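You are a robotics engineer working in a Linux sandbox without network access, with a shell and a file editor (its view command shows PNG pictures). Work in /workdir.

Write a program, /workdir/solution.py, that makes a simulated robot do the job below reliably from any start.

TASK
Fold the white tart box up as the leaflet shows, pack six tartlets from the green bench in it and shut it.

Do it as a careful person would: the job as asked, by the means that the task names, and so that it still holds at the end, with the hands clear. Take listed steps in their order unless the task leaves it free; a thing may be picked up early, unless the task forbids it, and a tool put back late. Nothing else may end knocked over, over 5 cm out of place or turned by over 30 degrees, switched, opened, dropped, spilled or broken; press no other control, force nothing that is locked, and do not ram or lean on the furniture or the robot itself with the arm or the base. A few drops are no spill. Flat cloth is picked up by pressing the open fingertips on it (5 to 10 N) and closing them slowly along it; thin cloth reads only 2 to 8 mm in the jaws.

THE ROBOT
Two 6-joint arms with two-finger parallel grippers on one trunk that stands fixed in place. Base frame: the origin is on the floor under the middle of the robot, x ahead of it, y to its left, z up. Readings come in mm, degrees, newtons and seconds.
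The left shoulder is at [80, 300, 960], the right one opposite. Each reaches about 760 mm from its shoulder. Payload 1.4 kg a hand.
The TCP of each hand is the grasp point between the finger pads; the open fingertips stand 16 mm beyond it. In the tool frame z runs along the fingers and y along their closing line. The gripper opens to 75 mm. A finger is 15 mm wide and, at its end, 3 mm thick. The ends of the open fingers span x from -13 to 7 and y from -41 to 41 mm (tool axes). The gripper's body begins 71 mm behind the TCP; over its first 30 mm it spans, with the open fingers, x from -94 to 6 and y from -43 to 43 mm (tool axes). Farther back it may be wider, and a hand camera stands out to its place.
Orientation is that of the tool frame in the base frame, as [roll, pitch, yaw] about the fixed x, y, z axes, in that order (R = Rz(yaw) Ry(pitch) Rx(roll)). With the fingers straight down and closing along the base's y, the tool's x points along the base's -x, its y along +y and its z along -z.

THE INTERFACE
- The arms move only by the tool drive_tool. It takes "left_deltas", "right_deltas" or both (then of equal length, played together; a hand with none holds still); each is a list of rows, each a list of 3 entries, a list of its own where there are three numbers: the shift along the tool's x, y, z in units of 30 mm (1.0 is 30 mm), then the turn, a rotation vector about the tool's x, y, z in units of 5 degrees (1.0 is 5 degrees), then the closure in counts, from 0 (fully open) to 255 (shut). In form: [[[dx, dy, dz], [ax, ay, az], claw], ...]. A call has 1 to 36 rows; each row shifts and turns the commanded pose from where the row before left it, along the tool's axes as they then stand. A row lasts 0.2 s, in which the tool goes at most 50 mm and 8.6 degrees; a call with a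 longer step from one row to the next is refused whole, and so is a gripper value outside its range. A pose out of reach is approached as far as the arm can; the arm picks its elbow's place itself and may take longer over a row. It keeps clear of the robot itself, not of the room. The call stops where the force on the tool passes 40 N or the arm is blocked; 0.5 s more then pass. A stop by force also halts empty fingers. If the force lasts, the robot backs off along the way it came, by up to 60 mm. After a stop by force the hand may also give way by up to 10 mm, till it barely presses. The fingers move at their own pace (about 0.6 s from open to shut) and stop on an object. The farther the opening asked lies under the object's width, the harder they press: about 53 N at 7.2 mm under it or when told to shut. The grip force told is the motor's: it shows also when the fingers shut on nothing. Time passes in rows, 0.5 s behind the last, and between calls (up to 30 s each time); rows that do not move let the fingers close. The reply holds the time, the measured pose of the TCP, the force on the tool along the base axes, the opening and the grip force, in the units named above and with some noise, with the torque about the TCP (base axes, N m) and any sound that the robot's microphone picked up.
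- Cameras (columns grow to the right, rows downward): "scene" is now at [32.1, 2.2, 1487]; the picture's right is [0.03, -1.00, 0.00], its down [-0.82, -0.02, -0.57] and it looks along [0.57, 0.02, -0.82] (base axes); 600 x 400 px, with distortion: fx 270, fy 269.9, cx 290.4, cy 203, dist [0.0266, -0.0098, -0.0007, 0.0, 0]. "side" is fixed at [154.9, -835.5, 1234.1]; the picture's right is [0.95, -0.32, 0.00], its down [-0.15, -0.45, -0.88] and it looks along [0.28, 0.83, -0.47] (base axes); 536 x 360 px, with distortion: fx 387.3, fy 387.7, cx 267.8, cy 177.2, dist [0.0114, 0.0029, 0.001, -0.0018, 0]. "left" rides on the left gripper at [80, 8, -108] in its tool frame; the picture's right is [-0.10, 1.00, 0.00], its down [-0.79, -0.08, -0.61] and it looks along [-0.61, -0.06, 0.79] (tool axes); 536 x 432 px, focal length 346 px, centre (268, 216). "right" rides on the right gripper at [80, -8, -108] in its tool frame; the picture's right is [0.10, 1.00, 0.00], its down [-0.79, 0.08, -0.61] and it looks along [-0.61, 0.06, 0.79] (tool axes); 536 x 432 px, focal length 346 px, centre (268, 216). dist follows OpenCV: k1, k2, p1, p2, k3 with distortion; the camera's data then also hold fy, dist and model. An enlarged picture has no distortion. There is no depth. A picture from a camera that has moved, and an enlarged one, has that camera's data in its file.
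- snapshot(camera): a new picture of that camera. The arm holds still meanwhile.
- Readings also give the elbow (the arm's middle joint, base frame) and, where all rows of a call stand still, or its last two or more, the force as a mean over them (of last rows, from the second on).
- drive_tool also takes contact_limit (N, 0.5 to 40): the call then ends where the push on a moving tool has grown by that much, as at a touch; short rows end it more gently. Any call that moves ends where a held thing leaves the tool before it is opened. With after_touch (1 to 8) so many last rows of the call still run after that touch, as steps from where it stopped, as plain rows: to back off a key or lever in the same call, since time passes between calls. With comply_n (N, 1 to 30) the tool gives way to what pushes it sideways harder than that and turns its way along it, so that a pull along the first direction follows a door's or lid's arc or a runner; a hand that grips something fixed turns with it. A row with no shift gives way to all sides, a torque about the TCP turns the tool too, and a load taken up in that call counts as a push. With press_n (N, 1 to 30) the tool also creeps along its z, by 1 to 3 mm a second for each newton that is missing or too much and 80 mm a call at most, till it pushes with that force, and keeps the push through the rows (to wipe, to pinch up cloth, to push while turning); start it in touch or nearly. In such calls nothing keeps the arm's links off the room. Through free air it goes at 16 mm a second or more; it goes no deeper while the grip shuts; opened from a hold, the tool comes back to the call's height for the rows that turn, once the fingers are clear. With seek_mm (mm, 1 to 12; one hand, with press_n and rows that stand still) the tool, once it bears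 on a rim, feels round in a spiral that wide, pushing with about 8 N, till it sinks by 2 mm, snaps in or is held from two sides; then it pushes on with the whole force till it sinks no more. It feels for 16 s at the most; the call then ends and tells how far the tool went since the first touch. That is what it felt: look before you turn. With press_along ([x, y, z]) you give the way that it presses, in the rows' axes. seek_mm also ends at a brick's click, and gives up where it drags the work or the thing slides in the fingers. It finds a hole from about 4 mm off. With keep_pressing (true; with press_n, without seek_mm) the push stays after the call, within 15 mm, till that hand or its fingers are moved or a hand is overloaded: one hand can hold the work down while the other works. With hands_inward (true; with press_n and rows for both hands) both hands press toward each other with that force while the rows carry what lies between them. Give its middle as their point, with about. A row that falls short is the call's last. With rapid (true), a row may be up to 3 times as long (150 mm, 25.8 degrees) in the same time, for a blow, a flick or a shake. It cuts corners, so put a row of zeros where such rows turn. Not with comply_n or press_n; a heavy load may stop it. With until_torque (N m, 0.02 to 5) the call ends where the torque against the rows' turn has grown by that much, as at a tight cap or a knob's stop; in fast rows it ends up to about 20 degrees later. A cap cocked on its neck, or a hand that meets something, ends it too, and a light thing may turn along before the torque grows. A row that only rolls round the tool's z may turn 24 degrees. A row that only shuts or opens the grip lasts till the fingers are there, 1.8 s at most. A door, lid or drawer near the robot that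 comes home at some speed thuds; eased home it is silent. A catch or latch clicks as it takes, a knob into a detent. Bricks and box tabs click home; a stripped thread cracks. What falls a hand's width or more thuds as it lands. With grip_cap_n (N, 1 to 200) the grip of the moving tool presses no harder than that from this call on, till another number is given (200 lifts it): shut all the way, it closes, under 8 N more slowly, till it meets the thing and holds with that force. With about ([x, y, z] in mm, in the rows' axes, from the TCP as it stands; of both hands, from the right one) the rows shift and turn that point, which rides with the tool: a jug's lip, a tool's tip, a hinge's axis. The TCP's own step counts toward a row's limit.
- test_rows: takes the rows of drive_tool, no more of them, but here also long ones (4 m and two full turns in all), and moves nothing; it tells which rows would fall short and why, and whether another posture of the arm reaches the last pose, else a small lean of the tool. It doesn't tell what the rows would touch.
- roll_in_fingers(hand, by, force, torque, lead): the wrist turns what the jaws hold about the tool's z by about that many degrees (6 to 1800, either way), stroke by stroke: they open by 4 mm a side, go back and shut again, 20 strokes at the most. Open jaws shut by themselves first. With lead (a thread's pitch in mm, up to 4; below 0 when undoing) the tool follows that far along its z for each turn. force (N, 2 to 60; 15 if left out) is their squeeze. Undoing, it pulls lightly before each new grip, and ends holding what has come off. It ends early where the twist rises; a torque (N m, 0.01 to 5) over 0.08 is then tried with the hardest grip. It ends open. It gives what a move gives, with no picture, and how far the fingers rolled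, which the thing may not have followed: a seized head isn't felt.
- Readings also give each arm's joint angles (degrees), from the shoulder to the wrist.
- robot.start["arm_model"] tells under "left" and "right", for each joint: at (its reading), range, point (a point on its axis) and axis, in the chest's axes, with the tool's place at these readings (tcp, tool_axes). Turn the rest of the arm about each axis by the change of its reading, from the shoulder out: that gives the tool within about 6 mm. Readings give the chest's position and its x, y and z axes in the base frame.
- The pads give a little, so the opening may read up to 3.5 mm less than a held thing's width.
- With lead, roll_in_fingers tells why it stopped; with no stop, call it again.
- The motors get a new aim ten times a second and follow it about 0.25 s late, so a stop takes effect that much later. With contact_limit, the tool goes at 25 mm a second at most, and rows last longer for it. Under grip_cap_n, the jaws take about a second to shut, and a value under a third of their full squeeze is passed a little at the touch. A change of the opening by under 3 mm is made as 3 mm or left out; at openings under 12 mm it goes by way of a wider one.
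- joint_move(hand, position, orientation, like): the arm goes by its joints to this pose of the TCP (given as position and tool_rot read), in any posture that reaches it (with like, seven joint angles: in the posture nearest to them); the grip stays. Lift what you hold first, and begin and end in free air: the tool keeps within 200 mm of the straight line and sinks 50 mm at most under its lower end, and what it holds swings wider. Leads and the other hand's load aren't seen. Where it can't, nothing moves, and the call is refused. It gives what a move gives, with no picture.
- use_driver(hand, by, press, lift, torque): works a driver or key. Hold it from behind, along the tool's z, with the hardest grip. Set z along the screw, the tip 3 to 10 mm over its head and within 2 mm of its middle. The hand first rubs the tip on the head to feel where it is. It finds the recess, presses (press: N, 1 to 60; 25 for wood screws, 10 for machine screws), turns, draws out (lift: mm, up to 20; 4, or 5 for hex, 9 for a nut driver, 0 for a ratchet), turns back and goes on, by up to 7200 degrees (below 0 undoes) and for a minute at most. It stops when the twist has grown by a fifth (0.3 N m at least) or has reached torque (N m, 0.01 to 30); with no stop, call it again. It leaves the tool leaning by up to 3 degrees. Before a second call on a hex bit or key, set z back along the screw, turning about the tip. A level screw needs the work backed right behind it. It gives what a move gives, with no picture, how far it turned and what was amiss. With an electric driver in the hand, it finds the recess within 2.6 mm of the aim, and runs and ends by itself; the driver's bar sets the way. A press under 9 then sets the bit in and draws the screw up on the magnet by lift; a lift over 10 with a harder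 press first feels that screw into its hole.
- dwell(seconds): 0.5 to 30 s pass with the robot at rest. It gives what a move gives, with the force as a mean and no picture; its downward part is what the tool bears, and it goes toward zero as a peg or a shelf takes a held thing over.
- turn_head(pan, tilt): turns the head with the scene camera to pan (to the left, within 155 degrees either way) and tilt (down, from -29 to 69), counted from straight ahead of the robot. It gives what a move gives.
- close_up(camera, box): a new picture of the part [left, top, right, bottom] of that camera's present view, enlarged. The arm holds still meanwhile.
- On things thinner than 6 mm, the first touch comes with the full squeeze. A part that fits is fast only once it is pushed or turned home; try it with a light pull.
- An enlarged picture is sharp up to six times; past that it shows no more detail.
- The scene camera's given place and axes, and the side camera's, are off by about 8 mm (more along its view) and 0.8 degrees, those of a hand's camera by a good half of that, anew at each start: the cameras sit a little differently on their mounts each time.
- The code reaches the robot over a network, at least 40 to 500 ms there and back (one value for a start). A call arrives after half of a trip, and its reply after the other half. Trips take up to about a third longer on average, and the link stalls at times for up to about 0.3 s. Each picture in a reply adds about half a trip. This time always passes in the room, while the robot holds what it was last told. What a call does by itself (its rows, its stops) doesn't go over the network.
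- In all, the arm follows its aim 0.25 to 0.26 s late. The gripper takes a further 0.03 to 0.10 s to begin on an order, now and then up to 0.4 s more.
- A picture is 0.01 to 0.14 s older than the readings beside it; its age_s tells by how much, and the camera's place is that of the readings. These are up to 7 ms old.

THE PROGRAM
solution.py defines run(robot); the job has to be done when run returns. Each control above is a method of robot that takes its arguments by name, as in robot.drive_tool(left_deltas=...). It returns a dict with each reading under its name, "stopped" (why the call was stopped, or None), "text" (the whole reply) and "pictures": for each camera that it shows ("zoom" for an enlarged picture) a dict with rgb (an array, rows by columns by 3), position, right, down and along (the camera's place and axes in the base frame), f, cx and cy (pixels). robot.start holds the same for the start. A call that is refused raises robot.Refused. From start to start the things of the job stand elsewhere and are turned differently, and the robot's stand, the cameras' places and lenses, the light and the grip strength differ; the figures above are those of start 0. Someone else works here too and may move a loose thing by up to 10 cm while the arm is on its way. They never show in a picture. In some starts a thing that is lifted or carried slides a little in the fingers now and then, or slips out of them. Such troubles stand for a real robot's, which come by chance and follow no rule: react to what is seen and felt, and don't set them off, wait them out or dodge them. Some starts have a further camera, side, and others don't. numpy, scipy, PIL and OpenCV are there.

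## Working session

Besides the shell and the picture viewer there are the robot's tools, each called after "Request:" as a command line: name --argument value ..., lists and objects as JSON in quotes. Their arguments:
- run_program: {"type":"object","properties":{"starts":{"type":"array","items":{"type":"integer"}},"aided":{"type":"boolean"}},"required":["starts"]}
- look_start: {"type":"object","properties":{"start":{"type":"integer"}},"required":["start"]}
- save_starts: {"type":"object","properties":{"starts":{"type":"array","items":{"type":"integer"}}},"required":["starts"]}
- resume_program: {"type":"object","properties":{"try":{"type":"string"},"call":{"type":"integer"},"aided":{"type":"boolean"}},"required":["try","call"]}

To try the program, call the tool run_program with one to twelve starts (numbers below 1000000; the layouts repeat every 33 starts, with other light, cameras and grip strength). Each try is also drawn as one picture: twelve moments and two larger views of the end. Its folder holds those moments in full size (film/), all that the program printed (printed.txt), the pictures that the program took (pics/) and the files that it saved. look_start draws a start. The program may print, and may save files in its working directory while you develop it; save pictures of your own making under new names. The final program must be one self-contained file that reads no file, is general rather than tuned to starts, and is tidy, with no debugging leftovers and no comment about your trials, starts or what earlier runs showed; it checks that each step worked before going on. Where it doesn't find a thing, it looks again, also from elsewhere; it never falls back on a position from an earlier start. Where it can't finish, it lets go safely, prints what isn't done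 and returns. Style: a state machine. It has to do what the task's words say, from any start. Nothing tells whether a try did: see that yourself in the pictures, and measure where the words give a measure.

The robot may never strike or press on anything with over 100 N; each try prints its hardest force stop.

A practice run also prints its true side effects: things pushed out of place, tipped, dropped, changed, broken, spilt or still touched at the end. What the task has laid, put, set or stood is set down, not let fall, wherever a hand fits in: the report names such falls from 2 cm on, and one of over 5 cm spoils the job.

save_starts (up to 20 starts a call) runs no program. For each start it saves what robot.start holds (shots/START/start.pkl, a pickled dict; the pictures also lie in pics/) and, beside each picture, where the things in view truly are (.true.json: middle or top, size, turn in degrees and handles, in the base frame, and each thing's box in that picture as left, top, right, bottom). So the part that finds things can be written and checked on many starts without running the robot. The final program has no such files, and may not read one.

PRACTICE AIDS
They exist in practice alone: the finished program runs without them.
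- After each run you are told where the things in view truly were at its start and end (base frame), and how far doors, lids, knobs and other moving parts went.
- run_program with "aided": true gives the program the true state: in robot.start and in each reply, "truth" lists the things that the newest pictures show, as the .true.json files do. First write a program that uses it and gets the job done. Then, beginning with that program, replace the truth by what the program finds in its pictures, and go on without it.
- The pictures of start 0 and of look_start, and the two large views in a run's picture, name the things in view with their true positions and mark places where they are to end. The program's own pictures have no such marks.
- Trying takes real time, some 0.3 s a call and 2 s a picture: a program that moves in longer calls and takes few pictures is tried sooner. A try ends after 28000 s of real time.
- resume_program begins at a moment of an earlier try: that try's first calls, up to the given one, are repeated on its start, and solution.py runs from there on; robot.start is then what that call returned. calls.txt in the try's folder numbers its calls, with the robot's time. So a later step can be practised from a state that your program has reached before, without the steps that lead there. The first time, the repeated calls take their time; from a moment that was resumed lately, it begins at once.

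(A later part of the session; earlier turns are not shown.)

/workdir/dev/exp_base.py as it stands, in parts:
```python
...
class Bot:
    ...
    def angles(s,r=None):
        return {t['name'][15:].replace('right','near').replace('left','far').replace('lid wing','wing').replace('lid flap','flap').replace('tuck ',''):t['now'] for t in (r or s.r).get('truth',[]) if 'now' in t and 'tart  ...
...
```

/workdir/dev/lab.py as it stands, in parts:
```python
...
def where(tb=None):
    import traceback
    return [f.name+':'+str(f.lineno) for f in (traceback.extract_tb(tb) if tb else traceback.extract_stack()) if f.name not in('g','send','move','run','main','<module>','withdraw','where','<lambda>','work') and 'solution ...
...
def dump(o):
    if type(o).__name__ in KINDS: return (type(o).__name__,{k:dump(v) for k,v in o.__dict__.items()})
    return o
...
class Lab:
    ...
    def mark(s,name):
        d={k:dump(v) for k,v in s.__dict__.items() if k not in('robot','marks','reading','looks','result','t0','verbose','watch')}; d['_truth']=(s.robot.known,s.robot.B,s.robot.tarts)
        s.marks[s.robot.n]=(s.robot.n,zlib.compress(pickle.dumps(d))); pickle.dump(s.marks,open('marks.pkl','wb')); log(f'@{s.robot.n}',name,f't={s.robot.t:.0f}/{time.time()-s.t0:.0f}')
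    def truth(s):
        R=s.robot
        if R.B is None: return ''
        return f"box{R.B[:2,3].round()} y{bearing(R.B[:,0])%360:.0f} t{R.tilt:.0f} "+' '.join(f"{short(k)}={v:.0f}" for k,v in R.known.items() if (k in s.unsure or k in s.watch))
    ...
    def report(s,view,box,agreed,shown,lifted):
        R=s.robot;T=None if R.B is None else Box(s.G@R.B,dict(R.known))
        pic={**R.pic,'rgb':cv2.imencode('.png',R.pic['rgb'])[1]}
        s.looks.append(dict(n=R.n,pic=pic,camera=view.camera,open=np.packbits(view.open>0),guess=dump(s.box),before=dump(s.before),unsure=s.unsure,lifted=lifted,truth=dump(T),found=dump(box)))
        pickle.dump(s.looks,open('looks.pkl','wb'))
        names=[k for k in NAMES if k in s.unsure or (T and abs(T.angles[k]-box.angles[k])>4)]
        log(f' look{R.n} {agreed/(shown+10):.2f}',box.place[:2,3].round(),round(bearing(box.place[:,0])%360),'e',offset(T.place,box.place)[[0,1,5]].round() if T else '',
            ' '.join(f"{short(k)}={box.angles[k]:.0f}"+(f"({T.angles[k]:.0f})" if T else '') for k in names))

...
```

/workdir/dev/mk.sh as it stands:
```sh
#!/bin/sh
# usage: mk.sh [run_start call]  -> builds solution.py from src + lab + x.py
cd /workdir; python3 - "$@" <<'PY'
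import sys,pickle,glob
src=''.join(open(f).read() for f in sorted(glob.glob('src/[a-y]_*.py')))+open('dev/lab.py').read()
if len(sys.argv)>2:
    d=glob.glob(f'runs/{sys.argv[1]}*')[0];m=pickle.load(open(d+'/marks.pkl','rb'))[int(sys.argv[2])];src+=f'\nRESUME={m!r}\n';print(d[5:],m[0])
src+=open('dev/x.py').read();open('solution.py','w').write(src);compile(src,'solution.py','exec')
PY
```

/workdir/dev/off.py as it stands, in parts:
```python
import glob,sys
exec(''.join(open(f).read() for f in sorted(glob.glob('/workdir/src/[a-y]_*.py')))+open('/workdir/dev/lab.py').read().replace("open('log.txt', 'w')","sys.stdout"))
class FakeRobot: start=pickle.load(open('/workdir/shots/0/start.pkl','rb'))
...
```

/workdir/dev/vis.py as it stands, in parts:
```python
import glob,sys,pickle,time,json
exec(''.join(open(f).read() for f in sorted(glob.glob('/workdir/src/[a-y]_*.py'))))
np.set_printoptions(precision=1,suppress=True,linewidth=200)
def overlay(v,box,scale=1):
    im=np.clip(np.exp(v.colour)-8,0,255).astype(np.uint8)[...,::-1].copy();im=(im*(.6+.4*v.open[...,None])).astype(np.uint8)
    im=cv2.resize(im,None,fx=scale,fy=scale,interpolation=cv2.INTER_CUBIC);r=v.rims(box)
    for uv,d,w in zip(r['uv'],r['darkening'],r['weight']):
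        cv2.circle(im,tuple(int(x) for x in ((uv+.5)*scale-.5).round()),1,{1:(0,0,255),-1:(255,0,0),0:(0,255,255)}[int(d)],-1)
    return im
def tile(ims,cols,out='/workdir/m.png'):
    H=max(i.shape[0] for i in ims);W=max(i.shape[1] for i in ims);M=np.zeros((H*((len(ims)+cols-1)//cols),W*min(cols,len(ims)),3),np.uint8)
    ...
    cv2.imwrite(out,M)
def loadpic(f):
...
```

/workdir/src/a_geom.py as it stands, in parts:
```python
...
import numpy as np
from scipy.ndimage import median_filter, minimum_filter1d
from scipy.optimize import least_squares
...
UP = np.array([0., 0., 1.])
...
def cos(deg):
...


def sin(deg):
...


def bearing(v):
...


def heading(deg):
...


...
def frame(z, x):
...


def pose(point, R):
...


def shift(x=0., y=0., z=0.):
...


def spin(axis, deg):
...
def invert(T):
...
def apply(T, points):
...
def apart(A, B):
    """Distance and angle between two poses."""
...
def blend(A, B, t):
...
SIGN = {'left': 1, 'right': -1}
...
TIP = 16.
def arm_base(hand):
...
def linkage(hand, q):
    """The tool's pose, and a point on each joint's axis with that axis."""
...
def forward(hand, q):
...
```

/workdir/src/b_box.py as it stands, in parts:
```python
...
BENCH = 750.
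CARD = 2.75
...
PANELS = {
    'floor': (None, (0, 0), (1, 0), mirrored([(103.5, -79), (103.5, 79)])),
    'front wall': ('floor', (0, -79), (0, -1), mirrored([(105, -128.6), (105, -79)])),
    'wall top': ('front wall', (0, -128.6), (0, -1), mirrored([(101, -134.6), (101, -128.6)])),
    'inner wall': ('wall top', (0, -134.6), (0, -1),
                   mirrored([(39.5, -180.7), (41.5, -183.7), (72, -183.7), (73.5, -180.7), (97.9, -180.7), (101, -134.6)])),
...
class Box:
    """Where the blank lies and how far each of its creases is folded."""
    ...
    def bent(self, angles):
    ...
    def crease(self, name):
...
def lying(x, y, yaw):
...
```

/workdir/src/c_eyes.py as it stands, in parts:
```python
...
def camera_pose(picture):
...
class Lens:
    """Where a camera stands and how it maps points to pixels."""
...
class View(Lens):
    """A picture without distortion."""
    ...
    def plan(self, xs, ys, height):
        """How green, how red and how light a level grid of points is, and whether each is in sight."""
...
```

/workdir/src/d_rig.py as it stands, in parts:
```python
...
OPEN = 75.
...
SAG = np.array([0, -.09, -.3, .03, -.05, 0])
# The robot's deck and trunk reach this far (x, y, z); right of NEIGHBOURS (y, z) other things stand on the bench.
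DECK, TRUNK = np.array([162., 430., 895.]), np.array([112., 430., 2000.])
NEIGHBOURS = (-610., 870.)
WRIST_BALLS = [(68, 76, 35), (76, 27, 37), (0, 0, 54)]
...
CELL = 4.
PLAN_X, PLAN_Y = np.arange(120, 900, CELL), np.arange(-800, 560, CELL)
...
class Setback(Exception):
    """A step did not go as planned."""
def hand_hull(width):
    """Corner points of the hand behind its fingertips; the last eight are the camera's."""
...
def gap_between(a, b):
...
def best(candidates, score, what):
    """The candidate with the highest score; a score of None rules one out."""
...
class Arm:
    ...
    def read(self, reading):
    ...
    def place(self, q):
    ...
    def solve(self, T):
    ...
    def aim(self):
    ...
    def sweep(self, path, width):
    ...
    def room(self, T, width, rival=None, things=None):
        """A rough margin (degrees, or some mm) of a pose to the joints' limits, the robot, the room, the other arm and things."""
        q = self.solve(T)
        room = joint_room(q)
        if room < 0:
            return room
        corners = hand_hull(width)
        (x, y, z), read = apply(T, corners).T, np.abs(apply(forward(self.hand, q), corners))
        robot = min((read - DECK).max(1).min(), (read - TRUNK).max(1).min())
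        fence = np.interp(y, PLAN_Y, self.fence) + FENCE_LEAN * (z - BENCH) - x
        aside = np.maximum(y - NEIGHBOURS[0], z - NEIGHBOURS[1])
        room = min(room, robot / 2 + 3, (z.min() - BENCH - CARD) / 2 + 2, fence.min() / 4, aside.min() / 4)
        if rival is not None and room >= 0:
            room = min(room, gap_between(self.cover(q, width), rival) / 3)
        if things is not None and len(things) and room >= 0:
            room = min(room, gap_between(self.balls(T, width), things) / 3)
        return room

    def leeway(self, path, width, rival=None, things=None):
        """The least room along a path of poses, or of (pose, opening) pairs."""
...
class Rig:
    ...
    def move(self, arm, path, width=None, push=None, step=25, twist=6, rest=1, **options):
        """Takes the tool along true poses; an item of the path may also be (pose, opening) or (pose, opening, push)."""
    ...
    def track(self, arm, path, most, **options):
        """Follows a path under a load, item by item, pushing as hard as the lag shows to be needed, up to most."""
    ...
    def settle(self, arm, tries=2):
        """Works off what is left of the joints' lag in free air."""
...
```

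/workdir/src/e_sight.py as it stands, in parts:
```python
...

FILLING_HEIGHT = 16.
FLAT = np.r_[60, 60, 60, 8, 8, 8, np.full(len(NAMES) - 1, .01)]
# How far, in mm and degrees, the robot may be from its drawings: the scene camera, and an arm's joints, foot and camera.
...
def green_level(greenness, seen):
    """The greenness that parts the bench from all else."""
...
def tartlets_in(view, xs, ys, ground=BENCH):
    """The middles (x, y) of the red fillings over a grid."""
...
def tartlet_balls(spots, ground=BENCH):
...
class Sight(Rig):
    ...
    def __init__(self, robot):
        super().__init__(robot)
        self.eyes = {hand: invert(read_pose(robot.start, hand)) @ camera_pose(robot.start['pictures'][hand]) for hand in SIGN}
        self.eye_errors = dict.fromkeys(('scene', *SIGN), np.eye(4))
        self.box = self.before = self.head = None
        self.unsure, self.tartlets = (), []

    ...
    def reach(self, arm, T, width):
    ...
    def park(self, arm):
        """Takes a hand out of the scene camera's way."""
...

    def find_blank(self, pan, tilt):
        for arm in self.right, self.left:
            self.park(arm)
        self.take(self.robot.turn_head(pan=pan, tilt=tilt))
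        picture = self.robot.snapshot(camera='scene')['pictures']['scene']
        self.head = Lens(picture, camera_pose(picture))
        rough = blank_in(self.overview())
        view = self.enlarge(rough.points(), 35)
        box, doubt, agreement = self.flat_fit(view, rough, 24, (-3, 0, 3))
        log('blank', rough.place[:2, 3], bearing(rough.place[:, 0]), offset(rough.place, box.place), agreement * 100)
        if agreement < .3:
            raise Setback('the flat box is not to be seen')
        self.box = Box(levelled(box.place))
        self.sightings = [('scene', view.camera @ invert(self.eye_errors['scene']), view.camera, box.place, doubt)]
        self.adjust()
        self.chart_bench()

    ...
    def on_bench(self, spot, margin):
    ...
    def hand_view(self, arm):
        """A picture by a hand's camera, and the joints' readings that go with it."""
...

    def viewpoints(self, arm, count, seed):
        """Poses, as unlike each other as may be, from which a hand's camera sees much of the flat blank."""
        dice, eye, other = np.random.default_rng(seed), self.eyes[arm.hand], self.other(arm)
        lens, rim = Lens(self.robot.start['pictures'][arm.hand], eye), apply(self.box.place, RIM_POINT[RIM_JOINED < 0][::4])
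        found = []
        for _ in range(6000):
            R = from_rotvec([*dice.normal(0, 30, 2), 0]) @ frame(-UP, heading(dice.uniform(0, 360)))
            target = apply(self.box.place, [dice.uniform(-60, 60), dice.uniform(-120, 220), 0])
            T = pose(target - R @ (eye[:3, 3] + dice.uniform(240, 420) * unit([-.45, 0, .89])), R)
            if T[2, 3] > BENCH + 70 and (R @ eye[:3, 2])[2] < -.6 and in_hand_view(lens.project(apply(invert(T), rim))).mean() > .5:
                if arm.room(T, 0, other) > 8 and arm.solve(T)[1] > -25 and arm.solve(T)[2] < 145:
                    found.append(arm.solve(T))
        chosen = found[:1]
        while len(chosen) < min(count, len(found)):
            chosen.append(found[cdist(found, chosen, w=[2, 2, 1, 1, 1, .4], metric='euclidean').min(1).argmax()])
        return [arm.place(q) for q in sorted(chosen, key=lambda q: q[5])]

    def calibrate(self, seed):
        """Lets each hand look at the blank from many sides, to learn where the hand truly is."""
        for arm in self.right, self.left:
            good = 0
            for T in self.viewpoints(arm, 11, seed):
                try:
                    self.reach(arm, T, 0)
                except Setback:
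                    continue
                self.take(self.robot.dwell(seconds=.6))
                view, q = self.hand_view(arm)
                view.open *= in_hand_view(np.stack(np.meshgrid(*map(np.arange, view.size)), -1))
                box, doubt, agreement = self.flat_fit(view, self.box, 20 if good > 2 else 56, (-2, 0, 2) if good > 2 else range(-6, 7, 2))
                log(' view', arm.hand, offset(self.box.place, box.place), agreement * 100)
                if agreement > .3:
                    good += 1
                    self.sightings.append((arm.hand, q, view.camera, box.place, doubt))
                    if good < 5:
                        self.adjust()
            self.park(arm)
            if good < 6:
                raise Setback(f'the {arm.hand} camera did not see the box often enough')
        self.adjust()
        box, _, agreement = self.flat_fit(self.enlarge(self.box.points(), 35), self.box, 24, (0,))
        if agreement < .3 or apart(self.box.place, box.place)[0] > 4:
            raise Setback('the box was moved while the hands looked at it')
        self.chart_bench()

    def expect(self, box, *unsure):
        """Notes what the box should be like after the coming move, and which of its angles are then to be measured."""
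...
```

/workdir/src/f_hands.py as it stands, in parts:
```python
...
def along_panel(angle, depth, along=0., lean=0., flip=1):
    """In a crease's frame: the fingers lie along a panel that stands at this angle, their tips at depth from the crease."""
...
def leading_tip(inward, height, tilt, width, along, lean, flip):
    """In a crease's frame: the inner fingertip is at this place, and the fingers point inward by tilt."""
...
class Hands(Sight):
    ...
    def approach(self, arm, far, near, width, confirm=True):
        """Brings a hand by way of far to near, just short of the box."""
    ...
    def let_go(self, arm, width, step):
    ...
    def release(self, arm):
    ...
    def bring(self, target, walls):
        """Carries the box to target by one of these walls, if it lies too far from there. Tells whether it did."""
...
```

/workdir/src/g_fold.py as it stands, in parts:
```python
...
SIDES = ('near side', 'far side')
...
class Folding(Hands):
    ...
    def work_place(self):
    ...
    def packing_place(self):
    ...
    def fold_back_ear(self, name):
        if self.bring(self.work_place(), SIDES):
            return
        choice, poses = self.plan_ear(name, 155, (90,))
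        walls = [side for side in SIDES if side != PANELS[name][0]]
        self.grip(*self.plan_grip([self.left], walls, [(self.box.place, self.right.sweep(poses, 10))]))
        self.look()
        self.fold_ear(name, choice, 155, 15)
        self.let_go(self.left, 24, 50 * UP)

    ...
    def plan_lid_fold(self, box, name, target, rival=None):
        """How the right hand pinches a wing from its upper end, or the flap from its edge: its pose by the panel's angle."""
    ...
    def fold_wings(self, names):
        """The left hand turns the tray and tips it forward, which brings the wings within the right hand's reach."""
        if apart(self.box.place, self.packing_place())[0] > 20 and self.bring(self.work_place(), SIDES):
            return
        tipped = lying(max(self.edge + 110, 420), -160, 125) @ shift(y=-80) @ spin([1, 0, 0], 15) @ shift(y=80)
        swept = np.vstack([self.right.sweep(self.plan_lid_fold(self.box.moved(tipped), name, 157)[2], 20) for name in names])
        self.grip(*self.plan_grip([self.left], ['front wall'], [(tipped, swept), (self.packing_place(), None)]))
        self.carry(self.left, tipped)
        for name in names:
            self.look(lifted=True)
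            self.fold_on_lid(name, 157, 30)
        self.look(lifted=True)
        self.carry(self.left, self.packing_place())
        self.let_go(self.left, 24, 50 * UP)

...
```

```bash
cd /workdir; cat > src/h_pack.py <<'E'
# ------------------------------------------------------------------ the tartlets

SLOTS = np.array([(x, y, 0.) for y in (27, -31) for x in (-58, 0, 58)])
TARTLET_GRIP = 3.5
PICK_WIDTH, PLACE_WIDTH = 66., 58.


def round_tartlet(spot, ground, tilt, way):
    """The hand's pose round a tartlet: the fingers lean out by tilt along the heading way, and close level."""
    z = heading(way) * sin(tilt) - UP * cos(tilt)
    height = 5 + TIP * cos(tilt) + 7 * sin(tilt)
    return pose([*spot, ground + 14] - z * (height - 14) / cos(tilt), frame(z, -heading(way)))


class Packing(Folding):
    """Moving tartlets: out of the blank's way, and into the tray."""

    def in_tray(self, spot):
        x, y, _ = apply(invert(self.box.place), [*spot, BENCH])
        return self.box.angles['front wall'] > 80 and abs(x) < 100 and abs(y) < 76

    def ground(self, spot):
        return BENCH + CARD * self.in_tray(spot)

    def slots(self):
        return apply(self.box.place, SLOTS)[:, :2]

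    def seated(self, spot):
        return cdist([spot], self.slots()).min() < 9

    def in_the_way(self, spot, margin=0):
        x, y = self.work_place()[:2, 3]
        return spot[0] < x + 230 + margin and spot[1] < y + 260 + margin

    def around(self, spot):
        """Balls on the box and on all tartlets but this one."""
        card = self.box.points()
        card = card[card[:, 2] > BENCH + 8]
        return np.vstack([np.c_[card, np.full(len(card), 2.)], tartlet_balls([other for other in self.tartlets if other is not spot])])

    def plan_hold(self, arm, spot, tilt, width, things):
        """The hand's best heading round a tartlet at spot, and the room that it has there. Its balls are larger than the fingers."""
        other, slim = self.other(arm), things - [0, 0, 0, 9]

        def room(way):
            T = round_tartlet(spot, self.ground(spot), tilt, way)
            return min(arm.leeway([T, shift(z=25) @ T, shift(z=65) @ T], width, other, slim), 8)

        outward = bearing(spot - arm_base(arm.hand)[:2])
        return max((room(outward + swing) - abs(swing) / 400, outward + swing) for swing in range(-110, 111, 10))

    def plan_transfer(self, spot, targets):
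        """The arm, tilt and headings with which a tartlet is best taken to one of the targets; None if there are none."""
        things, plans = self.around(spot), []
        for arm in self.left, self.right:
            for tilt in 0, 8, 16, 24, 31, 38, 43, 47, 50:
                room, way = self.plan_hold(arm, spot, tilt, PLACE_WIDTH if self.in_tray(spot) else PICK_WIDTH, things)
                for rank, target in enumerate(targets if room > 1 else []):
                    room_there, way_there = self.plan_hold(arm, target, tilt, PLACE_WIDTH, things)
                    if room_there > 1.5:
                        plans.append((min(room, room_there, 5) - tilt / 30 - rank / 5, (arm, tilt, spot, way, target, way_there)))
        return max(plans, key=lambda plan: plan[0]) if plans else None

    def free_spots(self, spot):
        """A few places on the bench, handy for the left arm, where a tartlet is in nothing's way."""
        taken = np.vstack([self.box.points()[:, :2]] + [other for other in self.tartlets if other is not spot])
        grid = [np.array([x, y]) for x in np.arange(self.edge + 45, 600, 20) for y in np.arange(40, 420, 20.)]
        free = [place for place in grid if self.on_bench(place, 40) and not self.in_the_way(place, 35) and cdist([place], taken).min() > 80]
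        free.sort(key=lambda place: np.linalg.norm(place - spot) / 3 + abs(np.linalg.norm(place - arm_base('left')[:2]) - 400))
        return free[:24:4]

    def carrying_path(self, arm, start, goal, load, things):
        """Poses from over start to over goal, each as low as lets the hand and its load (balls, at start) pass the things."""
        other, load = self.other(arm), np.c_[apply(invert(start), load[:, :3]), load[:, 3]]
        line = arm_line(arm, start, goal)

        def clear(T):
            balls = np.vstack([arm.balls(T, 50), np.c_[apply(T, load[:, :3]), load[:, 3]]])
            return arm.room(T, 50, other) > .8 and gap_between(balls, things) > 4

        lifts = [next((z for z in range(14, 125, 5) if clear(shift(z=z) @ T)), None) for T in line]
        if None in lifts:
            raise Setback('there is no clear way for the tartlet')
        return [shift(z=z) @ T for z, T in zip(maximum_filter1d(lifts, 5), line)]

    def sight_tartlet(self, arm, spot, ground):
        """Where the hand's own camera sees the tartlet that should be at spot."""
        view, _ = self.hand_view(arm)
        seen = tartlets_in(view, spot[0] + np.arange(-60, 60.), spot[1] + np.arange(-60, 60.), ground)
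        nearest = min(seen, key=lambda other: np.linalg.norm(other - spot), default=None)
        log(' sight', spot, None if nearest is None else nearest - spot)
        if nearest is None or np.linalg.norm(nearest - spot) > 14:
            raise Setback('the tartlet is not where it was')
        return nearest

    def transfer(self, arm, tilt, spot, way, target, way_there):
        """Picks a tartlet up with a light grip, carries it low and sets it down."""
        log('transfer', arm.hand, tilt, spot, way, target, way_there)
        things, ground = self.around(spot), self.ground(spot)
        goal = round_tartlet(target, self.ground(target) + 1, tilt, way_there)
        hover = shift(z=62 if self.in_tray(spot) else 42) @ round_tartlet(spot, ground, tilt, way)
        self.reach(arm, hover, PLACE_WIDTH if self.in_tray(spot) else PICK_WIDTH)
        self.settle(arm)
        spot = self.sight_tartlet(arm, spot, ground)
        start = round_tartlet(spot, ground, tilt, way)
        path = self.carrying_path(arm, start, goal, tartlet_balls([spot], ground), things)
        self.move(arm, [shift(z=24) @ start, start], step=7)
        self.settle(arm)
        self.move(arm, start, width=0, rest=9, grip_cap_n=TARTLET_GRIP)
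        self.show(arm, 'picked')
        if not 40 < arm.opening < 54:
            raise Setback('the jaws did not close on the tartlet')
        arm.way_down = path[-1:] + [goal]
        self.move(arm, path, step=16, twist=5)
        if arm.opening < 40:
            raise Setback('the tartlet slipped out')
        self.settle(arm)
        self.move(arm, goal, step=7)
        self.show(arm, 'set')
        self.let_go(arm, PLACE_WIDTH, 62 * UP)

    def make_room(self):
        """Takes a tartlet from where the box is to be folded to a free part of the bench."""
        spots = sorted((spot for spot in self.tartlets if self.in_the_way(spot)), key=lambda spot: -spot[1])
        for spot in spots:
            if plan := self.plan_transfer(spot, self.free_spots(spot)):
                return self.transfer(*plan[1])
        raise Setback('no hand can take the tartlets out of the way')

    def pack(self):
        """Puts one more tartlet into its place in the tray; one that is too far off is first brought nearer."""
        if not any(map(self.in_tray, self.tartlets)) and self.bring(self.packing_place(), ['front wall']):
            return
        loose = sorted((spot for spot in self.tartlets if not self.seated(spot)),
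                       key=lambda spot: (not self.in_tray(spot), np.linalg.norm(spot - arm_base('left')[:2])))
        for relay in False, True:
            for spot in loose:
                others = [other for other in self.tartlets if other is not spot]
                slots = [slot for slot in self.slots() if cdist([slot], others).min() > 50]
                if plan := self.plan_transfer(spot, self.free_spots(spot) if relay else slots):
                    return self.transfer(*plan[1])
        raise Setback('no hand can bring another tartlet to the box')

E
python3 - <<'E'
f='/workdir/src/h_pack.py';s=open(f).read()
s=s.replace("line = arm_line(arm, start, goal)","line = [blend(start, goal, t) for t in np.linspace(0, 1, int(apart(start, goal)[0] / 14) + 2)]");open(f,'w').write(s)
f='/workdir/src/a_geom.py';s=open(f).read()
s=s.replace("import median_filter,","import maximum_filter1d, median_filter,");open(f,'w').write(s)
f='/workdir/src/e_sight.py';s=open(f).read()
s=s.replace('''    def find_blank(self, pan, tilt):
        for arm in self.right, self.left:
            self.park(arm)
        self.take(self.robot.turn_head(pan=pan, tilt=tilt))
        picture = self.robot.snapshot(camera='scene')['pictures']['scene']
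        self.head = Lens(picture, camera_pose(picture))
''','''    def aim_head(self):
        """Turns the head to the next of its views of the bench."""
        pan, tilt = HEAD_VIEWS[self.head_turns % len(HEAD_VIEWS)]
        self.head_turns += 1
        self.take(self.robot.turn_head(pan=pan, tilt=tilt))
        picture = self.robot.snapshot(camera='scene')['pictures']['scene']
        self.head = Lens(picture, camera_pose(picture))

    def find_blank(self):
''').replace("FILLING_HEIGHT = 16.","FILLING_HEIGHT = 16.\nHEAD_VIEWS = [(-5, 58), (6, 54), (-16, 61)]").replace("self.unsure, self.tartlets = (), []","self.unsure, self.tartlets, self.head_turns = (), [], 0")
s=s.replace("def calibrate(self, seed):","def calibrate(self):").replace("self.viewpoints(arm, 11, seed)","self.viewpoints(arm, 11)").replace("def viewpoints(self, arm, count, seed):","def viewpoints(self, arm, count):").replace("np.random.default_rng(seed)","np.random.default_rng(self.head_turns)")
open(f,'w').write(s)
E
cat > src/i_shut.py <<'E'
# ------------------------------------------------------------------ shutting

SHUT = {'back wall': 89, 'lid': 91, 'flap': 88}
AJAR = {'back wall': 52, 'lid': 38}


class Shutting(Packing):
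    """The right hand pushes the lid over, and the left one steers the flap in behind the front wall."""

    def plan_tips(self, arm, crease, points, what, rival=None):
        """The best way to lead a fingertip through points (inward, height, tilt, opening) of a crease's frame."""
        def score(choice):
            room = arm.leeway([(crease @ leading_tip(*point, *choice), point[3]) for point in points], None, rival)
            return min(room, 10) - .1 * abs(choice[1]) - .05 * abs(choice[0]) if room > 3 else None

        choice = best([(along, lean, flip) for along in (0, -30, 30) for lean in (0, -12, 12, -24, 24, -36, 36) for flip in (1, -1)], score, what)
        log(what, choice, score(choice))
        return [crease @ leading_tip(*point, *choice) for point in points]

    def push_lid_over(self):
        left, right, back = self.left, self.right, self.box.crease('back wall')
        onward = -back[:3, 0]
        arc = [(45 * sin(a) - 4.4 * cos(a), 49.6 + 45 * cos(a) + 4.4 * sin(a), 45, 56) for a in (0, 15, 30, 45, 58, 70, 70)]
        path = self.plan_tips(right, back, [(-205, 130, 45, 56), (-150, 80, 45, 56), (-80, 90, 45, 56)] + arc, 'pushing the lid over')
        stop = self.plan_tips(left, self.box.crease('front wall'), [(-45, 70, 60, 0), (-20, 41, 60, 0), (-4, 39, 60, 0)],
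                              'backing the front wall', right.sweep(path, 56))
        self.approach(left, stop[0], stop[1], 0)
        self.move(left, stop[2], step=6)
        self.reach(right, path[0], 56)
        self.expect(self.box.bent({'back wall': 90, 'lid': 61}), 'back wall', 'lid')
        self.move(right, path[1:3], step=15)
        self.move(right, path[3], step=15, push=2 * onward)
        self.move(left, left.aim, push=-2 * onward)
        self.track(right, path[4:], 7, step=8)
        self.move(right, right.aim, push=right.push - onward * (right.push @ onward - .5))
        self.move(left, stop[0], push=(0, 0, 0), rest=0)
        self.show(right, 'over')

    def shut(self):
        left, right = self.left, self.right
        if self.bring(self.packing_place(), ['front wall']):
            return
        self.push_lid_over()
        self.look()
        self.mark('lid')
        front = self.box.crease('front wall')
        x, _, z = apply(invert(front) @ self.box.crease('flap') @ spin([0, -1, 0], self.box.angles['flap']), [22, 0, -CARD / 2])
        log('flap at', x, z)
        points = [(-x - 40, z + 30, 55, 0), (-x - 8, z + 8, 55, 0), (-x, z, 55, 0), (18, 97, 57, 0), (27, 90, 60, 0), (25, 78, 60, 0),
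                  (21, 68, 60, 0), (-25, 72, 60, 0), (-15, 110, 45, 0), (30, 100, 45, 0), (30, 53, 45, 0)]
        path = self.plan_tips(left, front, points, 'tucking the flap in', self.other(left))
        self.approach(left, path[0], path[1], 0, confirm=False)
        self.box = self.box.bent(AJAR)
        self.expect(self.box.bent(SHUT), 'back wall', 'lid')
        self.track(left, path[2:7], 7, step=6)
        self.show(left, 'tucked')
        self.track(right, [shift(z=-drop) @ right.aim for drop in (6, 12, 15)], 12)
        self.show(right, 'down')
        self.move(left, path[7], push=(0, 0, 0))
        self.move(left, path[8:10], step=15, rest=0)
        self.move(left, [path[10], (path[10], None, -3 * UP)], step=8)
        self.show(left, 'pressed')
        self.move(right, right.aim @ shift(z=-50), push=(0, 0, 0))
        self.release(left)

E
cat > src/j_job.py <<'E'
# ------------------------------------------------------------------ the job as a state machine

State = namedtuple('State', 'goal reached action tries')


class Job(Shutting):
    """In each state the robot looks, and acts till it sees the state's goal reached; then it goes on to the next state."""

    def __init__(self, robot):
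        super().__init__(robot)
        self.state, self.tries, self.surveyed, self.informed = 0, 0, False, False

    def states(self):
        def folding(name, least, action, tries):
            return State(f'folding the {name}', lambda: self.box.angles[name] >= least, action, tries)

        def slack_wings():
            return [name for name in WINGS if self.box.angles[name] < 88]

        return [
            State('finding the box and the tartlets', lambda: self.surveyed, self.survey, 5),
            State('making room for the box', lambda: not any(map(self.in_the_way, self.tartlets)), self.make_room, 12),
            *[folding(name, 73, partial(self.raise_side, name), 12) for name in SIDES],
            *[folding(name, 68, partial(self.fold_front_ear, name), 6) for name in ('far front ear', 'near front ear')],
            folding('inner wall', 13, self.start_inner_wall, 6),
            State('locking the front wall', lambda: self.clicks > 1 and self.box.angles['front wall'] > 82, self.roll_front, 5),
            *[folding(name, 78, partial(self.fold_back_ear, name), 6) for name in ('far back ear', 'near back ear')],
            folding('back wall', 30, self.raise_back, 5),
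            State('folding the wings', lambda: not slack_wings(), lambda: self.fold_wings(slack_wings()), 6),
            folding('flap', 45, self.fold_flap, 6),
            State('packing the six tartlets', lambda: sum(map(self.seated, self.tartlets)) == 6, self.pack, 26),
            State('shutting the box', lambda: self.box.angles['back wall'] + self.box.angles['lid'] > 175, self.shut, 6),
        ]

    def survey(self):
        self.aim_head()
        self.find_blank()
        self.calibrate()
        if len(self.tartlets) != 6:
            raise Setback('six tartlets are not to be seen')
        self.surveyed = True

    def observe(self):
        for arm in self.right, self.left:
            self.park(arm)
        if self.surveyed:
            self.look()
            self.find_tartlets()
        self.informed = True

    def recover(self):
        """Sets down what the hands hold, lets go and backs off."""
        for arm in self.right, self.left:
            if arm.way_down is not None and arm.opening > 1:
                with suppress(Setback, self.robot.Refused):
                    self.move(arm, arm.way_down, push=(0, 0, 0), step=12, twist=4)
            if arm.pose[2, 3] < BENCH + 150:
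                with suppress(Setback, self.robot.Refused):
                    arm.goal = arm.joints.copy()
                    self.let_go(arm, min(arm.opening + 12, OPEN), -50 * arm.aim[:3, 2])
            arm.way_down = None

    def work(self):
        states = self.states()
        while self.state < len(states):
            state = states[self.state]
            if self.informed and state.reached():
                self.state, self.tries = self.state + 1, 0
                self.mark(state.goal)
            elif self.tries == state.tries:
                print('Not done:', '; '.join(state.goal for state in states[self.state:]))
                return
            else:
                self.tries += 1
                try:
                    if not self.informed:
                        self.observe()
                    if not state.reached():
                        self.informed = False
                        state.action()
                        self.observe()
                except (Setback, self.robot.Refused) as trouble:
                    print(f'Setback in {state.goal}: {trouble}')
                    self.trouble(trouble)
                    self.recover()
        print('The box is folded, packed and shut.')

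E
python3 - <<'E'
f='/workdir/src/a_geom.py';s=open(f).read()
s="from collections import namedtuple\nfrom contextlib import suppress\nfrom functools import partial\n\n"+s;open(f,'w').write(s)
f='/workdir/dev/lab.py';s=open(f).read()
s=s.replace("    def truth(s):","""    def trouble(s,e):
        log('SETBACK',str(e)[:110],where(e.__traceback__),s.truth());s.setbacks=getattr(s,'setbacks',0)+1
        if s.setbacks>s.patience: raise SystemExit('patience')
    patience=3
    def truth(s):""")
s=s.replace("""log(f' look{R.n} {agreed/(shown+10):.2f}',""","""log(f' {"conf" if lifted=="confirm" else "look"}{R.n} {agreed/(shown+10):.2f}',""")
s=s.replace("'t0','verbose','watch')","'t0','verbose','watch','setbacks','sightings')")
open(f,'w').write(s)
E
cat > dev/dry.py <<'E'
# kinematic dry run of the whole job over saved layouts: arms go where they are told, looks return what is expected
import glob,sys,json,pickle,time,traceback
exec(''.join(open(f).read() for f in sorted(glob.glob('/workdir/src/[a-y]_*.py'))))
np.set_printoptions(precision=0,suppress=True,linewidth=200)
V='-v' in sys.argv
def log(*a):
    if V: print('   ',*[round(float(x),1) if isinstance(x,(float,np.floating)) else x for x in a])
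EDGE=json.load(open('/workdir/dev/edges.json'))
class Fake:
    class Refused(Exception): pass
    def __getattr__(s,k): return lambda **kw:{'text':''}
class Dry(Job):
    def __init__(s,n):
        r=Fake();r.start=pickle.load(open(f'/workdir/shots/{n}/start.pkl','rb'));super().__init__(r);s.n=n;s.rows=0;s.bad=[]
    def send(s,arm,commands,**k):
        arm.joints=arm.goal.copy();s.rows+=len(commands)+3
        if k.get('grip_cap_n')==TARTLET_GRIP: s.hold=48
        if k.get('grip_cap_n')==15: s.hold=50
        if k.get('grip_cap_n')==200: s.hold=2.2
        if k.get('grip_cap_n')==5: s.clicks=2
        arm.opening=max(arm.width,getattr(s,'hold',2.2))
    def jump(s,arm,T): arm.goal=arm.joints=arm.solve(T);arm.adrift=False
    def take(s,r):pass
    def show(s,*a):pass
    def mark(s,n):log('@',n)
    def confirm(s):pass
    def find_tartlets(s):pass
    def sight_tartlet(s,arm,spot,g):return spot
    def look(s,lifted=False): s.before,s.unsure=None,()
    def prise(s,name,lifts,*a):
        super().prise(name,lifts,*a);s.box=s.box.bent({lifts:max(s.box.angles[lifts],23)})
    def transfer(s,*a):
        super().transfer(*a);s.tartlets=[t if t is not a[2] else a[4].copy() for t in s.tartlets];s.moves.append(a[0].hand[0]+str(a[1])+('' if s.in_tray(a[4]) else 'b'))
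    def trouble(s,e):
        s.bad.append((s.states()[s.state].goal,str(e),[f.name for f in traceback.extract_tb(e.__traceback__)][1:4]));raise SystemExit
    def survey(s):
        t=json.load(open(glob.glob(f'/workdir/shots/{s.n}/pics/*scene*.true.json')[0]));t=t if isinstance(t,list) else t.get('things',t)
        b=[x for x in t if x['name']=='white tart box'][0];s.box=Box(lying(*b['centre'][:2],b['yaw']));s.moves=[]
        s.tartlets=[np.array(x['centre'][:2]) for x in t if x['name']=='tartlet'];s.edge,fence=EDGE[str(s.n)]
        s.left.fence=s.right.fence=np.where(np.abs(PLAN_Y-b['centre'][1])<230,fence,s.edge+550)
        s.bench=(PLAN_X[:,None]>s.edge)&(PLAN_X[:,None]<s.left.fence)&(PLAN_Y<480);s.surveyed=True
_print=print
def print(*a):
    if not str(a[0]).startswith(('Setback','The box')): _print(*a)
for n in [int(a) for a in sys.argv[1:] if a.isdigit()] or range(20):
    s=Dry(n);t=time.time()
    try: s.work()
    except SystemExit: pass
    print(n,EDGE[str(n)],f'{time.time()-t:.0f}s rows {s.rows}',' '.join(s.moves),s.bad or 'ok')
E
cat > dev/t.py <<'E'
exec(open('/workdir/dev/vis.py').read())
out={}
for n in range(20):
    r=pickle.load(open(f'/workdir/shots/{n}/start.pkl','rb'));p=r['pictures']['scene'];v=View(p,camera_pose(p))
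    t=json.load(open(glob.glob(f'/workdir/shots/{n}/pics/*scene*.true.json')[0]));t=t if isinstance(t,list) else t.get('things',t)
    b=[x for x in t if x['name']=='white tart box'][0]
    g,_,_,seen=v.plan(PLAN_X,PLAN_Y,BENCH);green=cv2.medianBlur((seen&(g>green_level(g,seen))).astype(np.uint8),5)
    col=green.sum(0)*CELL>200
    e=np.percentile(PLAN_X[green.argmax(0)][col],25)+10
    out[n]=[round(e),round(b['centre'][0]+200)]
print(out);json.dump(out,open('/workdir/dev/edges.json','w'))
E
python3 dev/t.py; python3 dev/dry.py 0 -v 2>&1 | cut -c1-200
```

```text
{0: [298, 641], 1: [274, 648], 2: [338, 698], 3: [214, 681], 4: [338, 715], 5: [210, 603], 6: [266, 672], 7: [230, 651], 8: [274, 631], 9: [298, 652], 10: [202, 575], 11: [286, 650], 12: [250, 603], 13: [314, 680], 14: [202, 546], 15: [246, 627], 16: [190, 570], 17: [246, 602], 18: [246, 640], 19: [354, 711]}
    @ finding the box and the tartlets
    @ making room for the box
    prise near side 0.0 (0, 15, 1) 50
    fold near side 81 135 [35.  0.  0.  1.]
    @ folding the near side
    prise far side 0.0 (0, 0, -1) 55
    fold far side 81 150 [35.  0.  0.  1.]
    @ folding the far side
    far front ear 0.0 (12, 86, 1, 0) 8.8
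    @ folding the far front ear
    near front ear 0.0 (0, 86, 1, 0) 10.0
    @ folding the near front ear
    prise wall top 0.0 (0, 15, 1) 55
    @ folding the inner wall
    roll 21 10.0
    hold (0, -28, 1) 9.8
    @ squeezed
    @ locking the front wall
    far back ear 0.0 (0, 90, -1, 0) 9.2
    grip left ('near side', -35, -30, -1) 10.8
    @ folding the far back ear
    near back ear 0.0 (0, 90, -1, 0) 9.2
    grip left ('far side', 18, 50, 1) 10.3
    @ folding the near back ear
    back (120, 'far side', 30, -1) 6.6
    @ folding the back wall
    far wing (0, 0, -38, -82, -1) 9.2
0 [298, 641] 8s rows 1822  [('folding the wings', 'no pose of the hand will do for folding the near wing', ['<lambda>', 'fold_wings', 'plan_lid_fold'])]
```

```bash
cd /workdir; cat > dev/off.py <<'E'
import glob,sys,pickle,time
exec(''.join(open(f).read() for f in sorted(glob.glob('/workdir/src/[a-y]_*.py'))))
np.set_printoptions(precision=0,suppress=True,linewidth=200)
LAST=[]
def log(*a): LAST[:]=a
class FakeRobot: start=pickle.load(open('/workdir/shots/0/start.pkl','rb'))
def offline(edge=300):
    s=Job(FakeRobot);s.edge=edge
    for a in s.left,s.right: a.goal=a.joints=a.solve(pose([245,485*SIGN[a.hand],955],frame(-UP,[-1,-.5*SIGN[a.hand],0])))
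    return s
def why(arm,T,w):
    q=arm.solve(T);c=hand_hull(w);(x,y,z),read=apply(T,c).T,np.abs(apply(forward(arm.hand,q),c))
    return dict(q=q.round(),deck=(read-DECK).max(1).min().round(),trunk=(read-TRUNK).max(1).min().round(),z=(z.min()-BENCH).round(),xmax=x.max().round(),ymin=y.min().round())
TRAY={**LOCKED,'near back ear':88,'far back ear':88,'back wall':39}
E
cat > dev/t.py <<'E'
exec(open('/workdir/dev/off.py').read())
s=offline()
for name in WINGS:
  for tgt in 155,157:
    row=[]
    for x in 400,420,440,460:
      for yaw in 115,125,135:
        b=Box(lying(x,-160,yaw)@shift(y=-80)@spin([1,0,0],15)@shift(y=80),TRAY)
        try: s.plan_lid_fold(b,name,tgt);row.append(round(LAST[2],1))
        except Setback: row.append(None)
    print(name,tgt,row)
b=Box(lying(420,-160,125)@shift(y=-80)@spin([1,0,0],15)@shift(y=80),TRAY)
for a in 0,80,157: print(why(s.right,b.crease('near wing')@along_panel(a,29,38,82,1)@shift(z=-50*(a==0)),20))
E
python3 dev/t.py | sed 's/np.float64//g'
```

```text
far wing 155 [9.2, 9.2, 8.3, 9.2, 9.2, 8.3, 9.2, 9.2, 8.3, 9.2, 9.2, 8.3]
far wing 157 [9.2, 9.2, 8.3, 9.2, 9.2, 8.3, 9.2, 9.2, 8.3, 9.2, 9.2, 8.3]
near wing 155 [None, None, None, None, None, None, None, None, None, 4.7, None, None]
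near wing 157 [None, None, None, None, None, None, None, None, None, 4.7, None, None]
{'q': array([ 91., -36., 140.,  61., 124., -36.]), 'deck': (92.0), 'trunk': (-98.0), 'z': (237.0), 'xmax': (188.0), 'ymin': (-287.0)}
{'q': array([ 43., -27., 133.,  46.,  95.,  -3.]), 'deck': (89.0), 'trunk': (-3.0), 'z': (234.0), 'xmax': (294.0), 'ymin': (-272.0)}
{'q': array([  4., -33., 143.,  44.,  67.,  39.]), 'deck': (72.0), 'trunk': (-7.0), 'z': (217.0), 'xmax': (313.0), 'ymin': (-330.0)}
```

```bash
cd /workdir; python3 - <<'E'
f='/workdir/src/d_rig.py';s=open(f).read()
s=s.replace("""# The robot's deck and trunk reach this far (x, y, z); right of NEIGHBOURS (y, z) other things stand on the bench.
DECK, TRUNK = np.array([162., 430., 895.]), np.array([112., 430., 2000.])
""","""# The robot's deck reaches this far (x, y, z); right of NEIGHBOURS (y, z) other things stand on the bench.
DECK = np.array([162., 430., 895.])
""")
s=s.replace("""        corners = hand_hull(width)
        (x, y, z), read = apply(T, corners).T, np.abs(apply(forward(self.hand, q), corners))
        robot = min((read - DECK).max(1).min(), (read - TRUNK).max(1).min())
""","""        corners, (tool, (_, shoulder, elbow, *_), _) = hand_hull(width), linkage(self.hand, q)
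        (x, y, z), read = apply(T, corners).T, apply(tool, corners)
        robot = min((np.abs(read) - DECK).max(1).min(), np.hypot(x, y).min() - 90,
                    cdist(read, [shoulder, (shoulder + elbow) / 2, elbow]).min() - 85)
""")
open(f,'w').write(s)
f='/workdir/dev/off.py';s=open(f).read()
s=s.replace("trunk=(read-TRUNK).max(1).min().round()","neck=np.hypot(x,y).min().round(),own=cdist(apply(T,c),np.linspace(*linkage(arm.hand,q)[1][1:3],3)).min().round()")
open(f,'w').write(s)
E
cat >> dev/t.py <<'E'
for q in [-66.4,-5.6,135,79.6,49.7,-21.6],[64.2,-22.4,144.4,38.4,139.1,-89.2],[72,4.2,115.9,76.9,124.3,4.9],[-22.5,-21.4,151.7,32.9,60.7,29.5]: print(why(s.right,s.right.place(np.array(q)),0))
E
python3 dev/t.py | sed 's/np.float64//g'
```

```text
far wing 155 [(9.2), 9.2, 8.3, 9.2, 9.2, 8.3, 9.2, 9.2, 8.3, 9.2, 9.2, 8.3]
far wing 157 [(9.2), 9.2, 8.3, 9.2, 9.2, 8.3, 9.2, 9.2, 8.3, 9.2, 9.2, 8.3]
near wing 155 [(-1.8), None, None, (4.6), (2.4), (1.7), (5.8), 9.2, 7.0, 9.2, 9.2, 9.2]
near wing 157 [(-1.8), None, None, (4.6), (2.8), (1.7), (5.8), 9.2, 7.0, 9.2, 9.2, 9.2]
{'q': array([ 91., -36., 140.,  61., 124., -36.]), 'deck': (92.0), 'neck': (129.0), 'own': (100.0), 'z': (237.0), 'xmax': (188.0), 'ymin': (-287.0)}
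{'q': array([ 43., -27., 133.,  46.,  95.,  -3.]), 'deck': (89.0), 'neck': (227.0), 'own': (79.0), 'z': (234.0), 'xmax': (294.0), 'ymin': (-272.0)}
{'q': array([  4., -33., 143.,  44.,  67.,  39.]), 'deck': (72.0), 'neck': (214.0), 'own': (106.0), 'z': (217.0), 'xmax': (313.0), 'ymin': (-330.0)}
{'q': array([-66.,  -6., 135.,  80.,  50., -22.]), 'deck': (48.0), 'neck': (326.0), 'own': (36.0), 'z': (193.0), 'xmax': (236.0), 'ymin': (-513.0)}
{'q': array([ 64., -22., 144.,  38., 139., -89.]), 'deck': (51.0), 'neck': (151.0), 'own': (152.0), 'z': (196.0), 'xmax': (276.0), 'ymin': (-239.0)}
{'q': array([ 72.,   4., 116.,  77., 124.,   5.]), 'deck': (75.0), 'neck': (105.0), 'own': (84.0), 'z': (220.0), 'xmax': (237.0), 'ymin': (-216.0)}
{'q': array([-23., -21., 152.,  33.,  61.,  29.]), 'deck': (36.0), 'neck': (277.0), 'own': (68.0), 'z': (160.0), 'xmax': (318.0), 'ymin': (-406.0)}
```

```bash
cd /workdir; sed -i 's/elbow\]).min() - 85)/elbow]).min() - 65)/' src/d_rig.py; sed -i 's/tipped = lying(max(self.edge + 110, 420)/tipped = lying(max(self.edge + 110, 432)/' src/g_fold.py; python3 dev/dry.py 0 -v 2>&1 | cut -c1-200 | tail -22; (python3 dev/dry.py 1 2 3 4 5 6 7 8 9 10 > /tmp/a.txt 2>&1 & python3 dev/dry.py 11 12 13 14 15 16 17 18 19 > /tmp/b.txt 2>&1; wait); cat /tmp/a.txt /tmp/b.txt | cut -c1-220
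```

```text
    grip left ('front wall', 18, 30, 1) 10.9
    far wing (0, 0, -38, -82, -1) 9.2
    near wing (0, 0, 38, 82, 1) 9.2
    @ folding the wings
    flap (0, 0, 0, -25, -1) 10.0
    grip left ('front wall', 18, 50, 1) 10.3
    flap (0, 0, 0, -25, -1) 10.0
    @ folding the flap
    transfer left 31 [389. 295.] -0.9 [ 397. -176.] -24.7
    transfer right 24 [388. 171.] 45.1 [ 454. -188.] -44.2
    transfer left 8 [482. 294.] -0.8 [ 353. -108.] -64.3
    transfer left 16 [463. 152.] -20.2 [ 341. -164.] -58.9
    transfer left 24 [580. 150.] -16.1 [ 409. -120.] -70.2
    transfer left 31 [619. 256.] -4.5 [ 466. -132.] -76.7
    @ packing the six tartlets
    pushing the lid over (0, -12, -1) 8.0
    backing the front wall (0, 0, 1) 10.0
    @ lid
    flap at -9.2 111.6
    tucking the flap in (0, 0, 1) 10.0
    @ shutting the box
0 [298, 641] 34s rows 3402 l31 r24 l8 l16 l24 l31 ok
1 [274, 648] 48s rows 3584 l0b l24b r24 r0 l16 l8 r38 l31 ok
2 [338, 698] 7s rows 1725  [('folding the near back ear', 'no pose of the hand will do for holding the box', ['fold_back_ear', 'plan_grip', 'best'])]
3 [214, 681] 56s rows 3112 l0b l0b r0b r0 l31 l16 [('packing the six tartlets', 'there is no clear way for the tartlet', ['pack', 'transfer', 'transfer'])]
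4 [338, 715] 7s rows 1719  [('folding the near back ear', 'no pose of the hand will do for holding the box', ['fold_back_ear', 'plan_grip', 'best'])]
5 [210, 603] 57s rows 3682 l0b l0b l0b r0 r24 l16 l8 r38 r47 ok
6 [266, 672] 33s rows 3363 l31 r16 l16 l8 l24 l31 ok
7 [230, 651] 43s rows 3375 r31 r0 l16 l8 l24 l38 ok
8 [274, 631] 39s rows 3384 l31 r31 l16 l8 l24 l31 ok
9 [298, 652] 65s rows 3661 l24b l0b l0b l31 r24 r0 l8 r38 r31 ok
10 [202, 575] 33s rows 3371 l31 r16 l16 l8 l24 l31 ok
11 [286, 650] 69s rows 3814 l0b l38b l0b r0b r0 r0 l16 l8 l24 r38 ok
12 [250, 603] 40s rows 2995 l24b r16 r0 l16 l8 [('packing the six tartlets', 'there is no clear way for the tartlet', ['pack', 'transfer', 'transfer'])]
13 [314, 680] 30s rows 3404 r0 l31 l24 l24 l24 l47 ok
14 [202, 546] 35s rows 2760 r16 r0 r24 [('packing the six tartlets', 'there is no clear way for the tartlet', ['pack', 'transfer', 'transfer'])]
15 [246, 627] 36s rows 2780 r0 r0 l16 [('packing the six tartlets', 'there is no clear way for the tartlet', ['pack', 'transfer', 'transfer'])]
16 [190, 570] 79s rows 3172 l0b l0b l0b l16b r0 r24 l16 [('packing the six tartlets', 'there is no clear way for the tartlet', ['pack', 'transfer', 'transfer'])]
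17 [246, 602] 43s rows 3364 l31 r0 l16 l8 l24 r38 ok
18 [246, 640] 57s rows 3109 l24b l0b l0b r0 l31 l16 [('packing the six tartlets', 'there is no clear way for the tartlet', ['pack', 'transfer', 'transfer'])]
19 [354, 711] 25s rows 2018 l24b l0b l43b [('folding the near back ear', 'no pose of the hand will do for holding the box', ['fold_back_ear', 'plan_grip', 'best'])]
```

```bash
cd /workdir; python3 - <<'E'
f='/workdir/src/g_fold.py';s=open(f).read()
s=s.replace("walls = [side for side in SIDES if side != PANELS[name][0]]","walls = [wall for wall in (*SIDES, 'front wall') if wall != PANELS[name][0]]");open(f,'w').write(s)
f='/workdir/src/h_pack.py';s=open(f).read()
s=s.replace('''        return max(plans, key=lambda plan: plan[0]) if plans else None
''','''        for _, plan in sorted(plans, key=lambda plan: -plan[0])[:12]:
            with suppress(Setback):
                self.carrying_path(*plan, things)
                return plan
        return None
''')
s=s.replace('''    def carrying_path(self, arm, start, goal, load, things):
        """Poses from over start to over goal, each as low as lets the hand and its load (balls, at start) pass the things."""
        other, load = self.other(arm), np.c_[apply(invert(start), load[:, :3]), load[:, 3]]
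''','''    def carrying_path(self, arm, tilt, spot, way, target, way_there, things):
        """Poses from spot to target, each between them as low as lets the hand and the tartlet pass the things."""
        start, goal = round_tartlet(spot, self.ground(spot), tilt, way), round_tartlet(target, self.ground(target) + 1, tilt, way_there)
        other, load = self.other(arm), tartlet_balls([spot], self.ground(spot))
        load[:, :3] = apply(invert(start), load[:, :3])
''')
s=s.replace('''        lifts = [next((z for z in range(14, 125, 5) if clear(shift(z=z) @ T)), None) for T in line]
        if None in lifts:
            raise Setback('there is no clear way for the tartlet')
        return [shift(z=z) @ T for z, T in zip(maximum_filter1d(lifts, 5), line)]
''','''        def lift(T):
            for z in range(14, 125, 5):
                if clear(shift(z=z) @ T):
                    return z
            raise Setback('there is no clear way for the tartlet')

        return [start] + [shift(z=z) @ T for z, T in zip(maximum_filter1d([lift(T) for T in line], 5), line)] + [goal]
''')
s=s.replace('''        goal = round_tartlet(target, self.ground(target) + 1, tilt, way_there)
        hover =''','''        hover =''')
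s=s.replace('''        start = round_tartlet(spot, ground, tilt, way)
        path = self.carrying_path(arm, start, goal, tartlet_balls([spot], ground), things)
''','''        start, *path, goal = self.carrying_path(arm, tilt, spot, way, target, way_there, things)
''')
s=s.replace("self.transfer(*plan[1])","self.transfer(*plan)")
open(f,'w').write(s)
E
cat > dev/x.py <<'E'
class X(Lab,Job):
    def main(s): s.work()
E
sed -i "s/log(' view', arm.hand.*//; " src/e_sight.py; python3 - <<'E'
f='/workdir/src/e_sight.py';s=open(f).read();s=s.replace("                \n","");open(f,'w').write(s)
E
dev/mk.sh; python3 dev/dry.py 3 12 | cut -c1-200
```

```text
3 [214, 681] 50s rows 3693 l0b l0b r0b r0 l31 l16 r16 l8 r38 ok
12 [250, 603] 47s rows 3463 l24b r16 r0 l16 l8 r38 l24 ok
```

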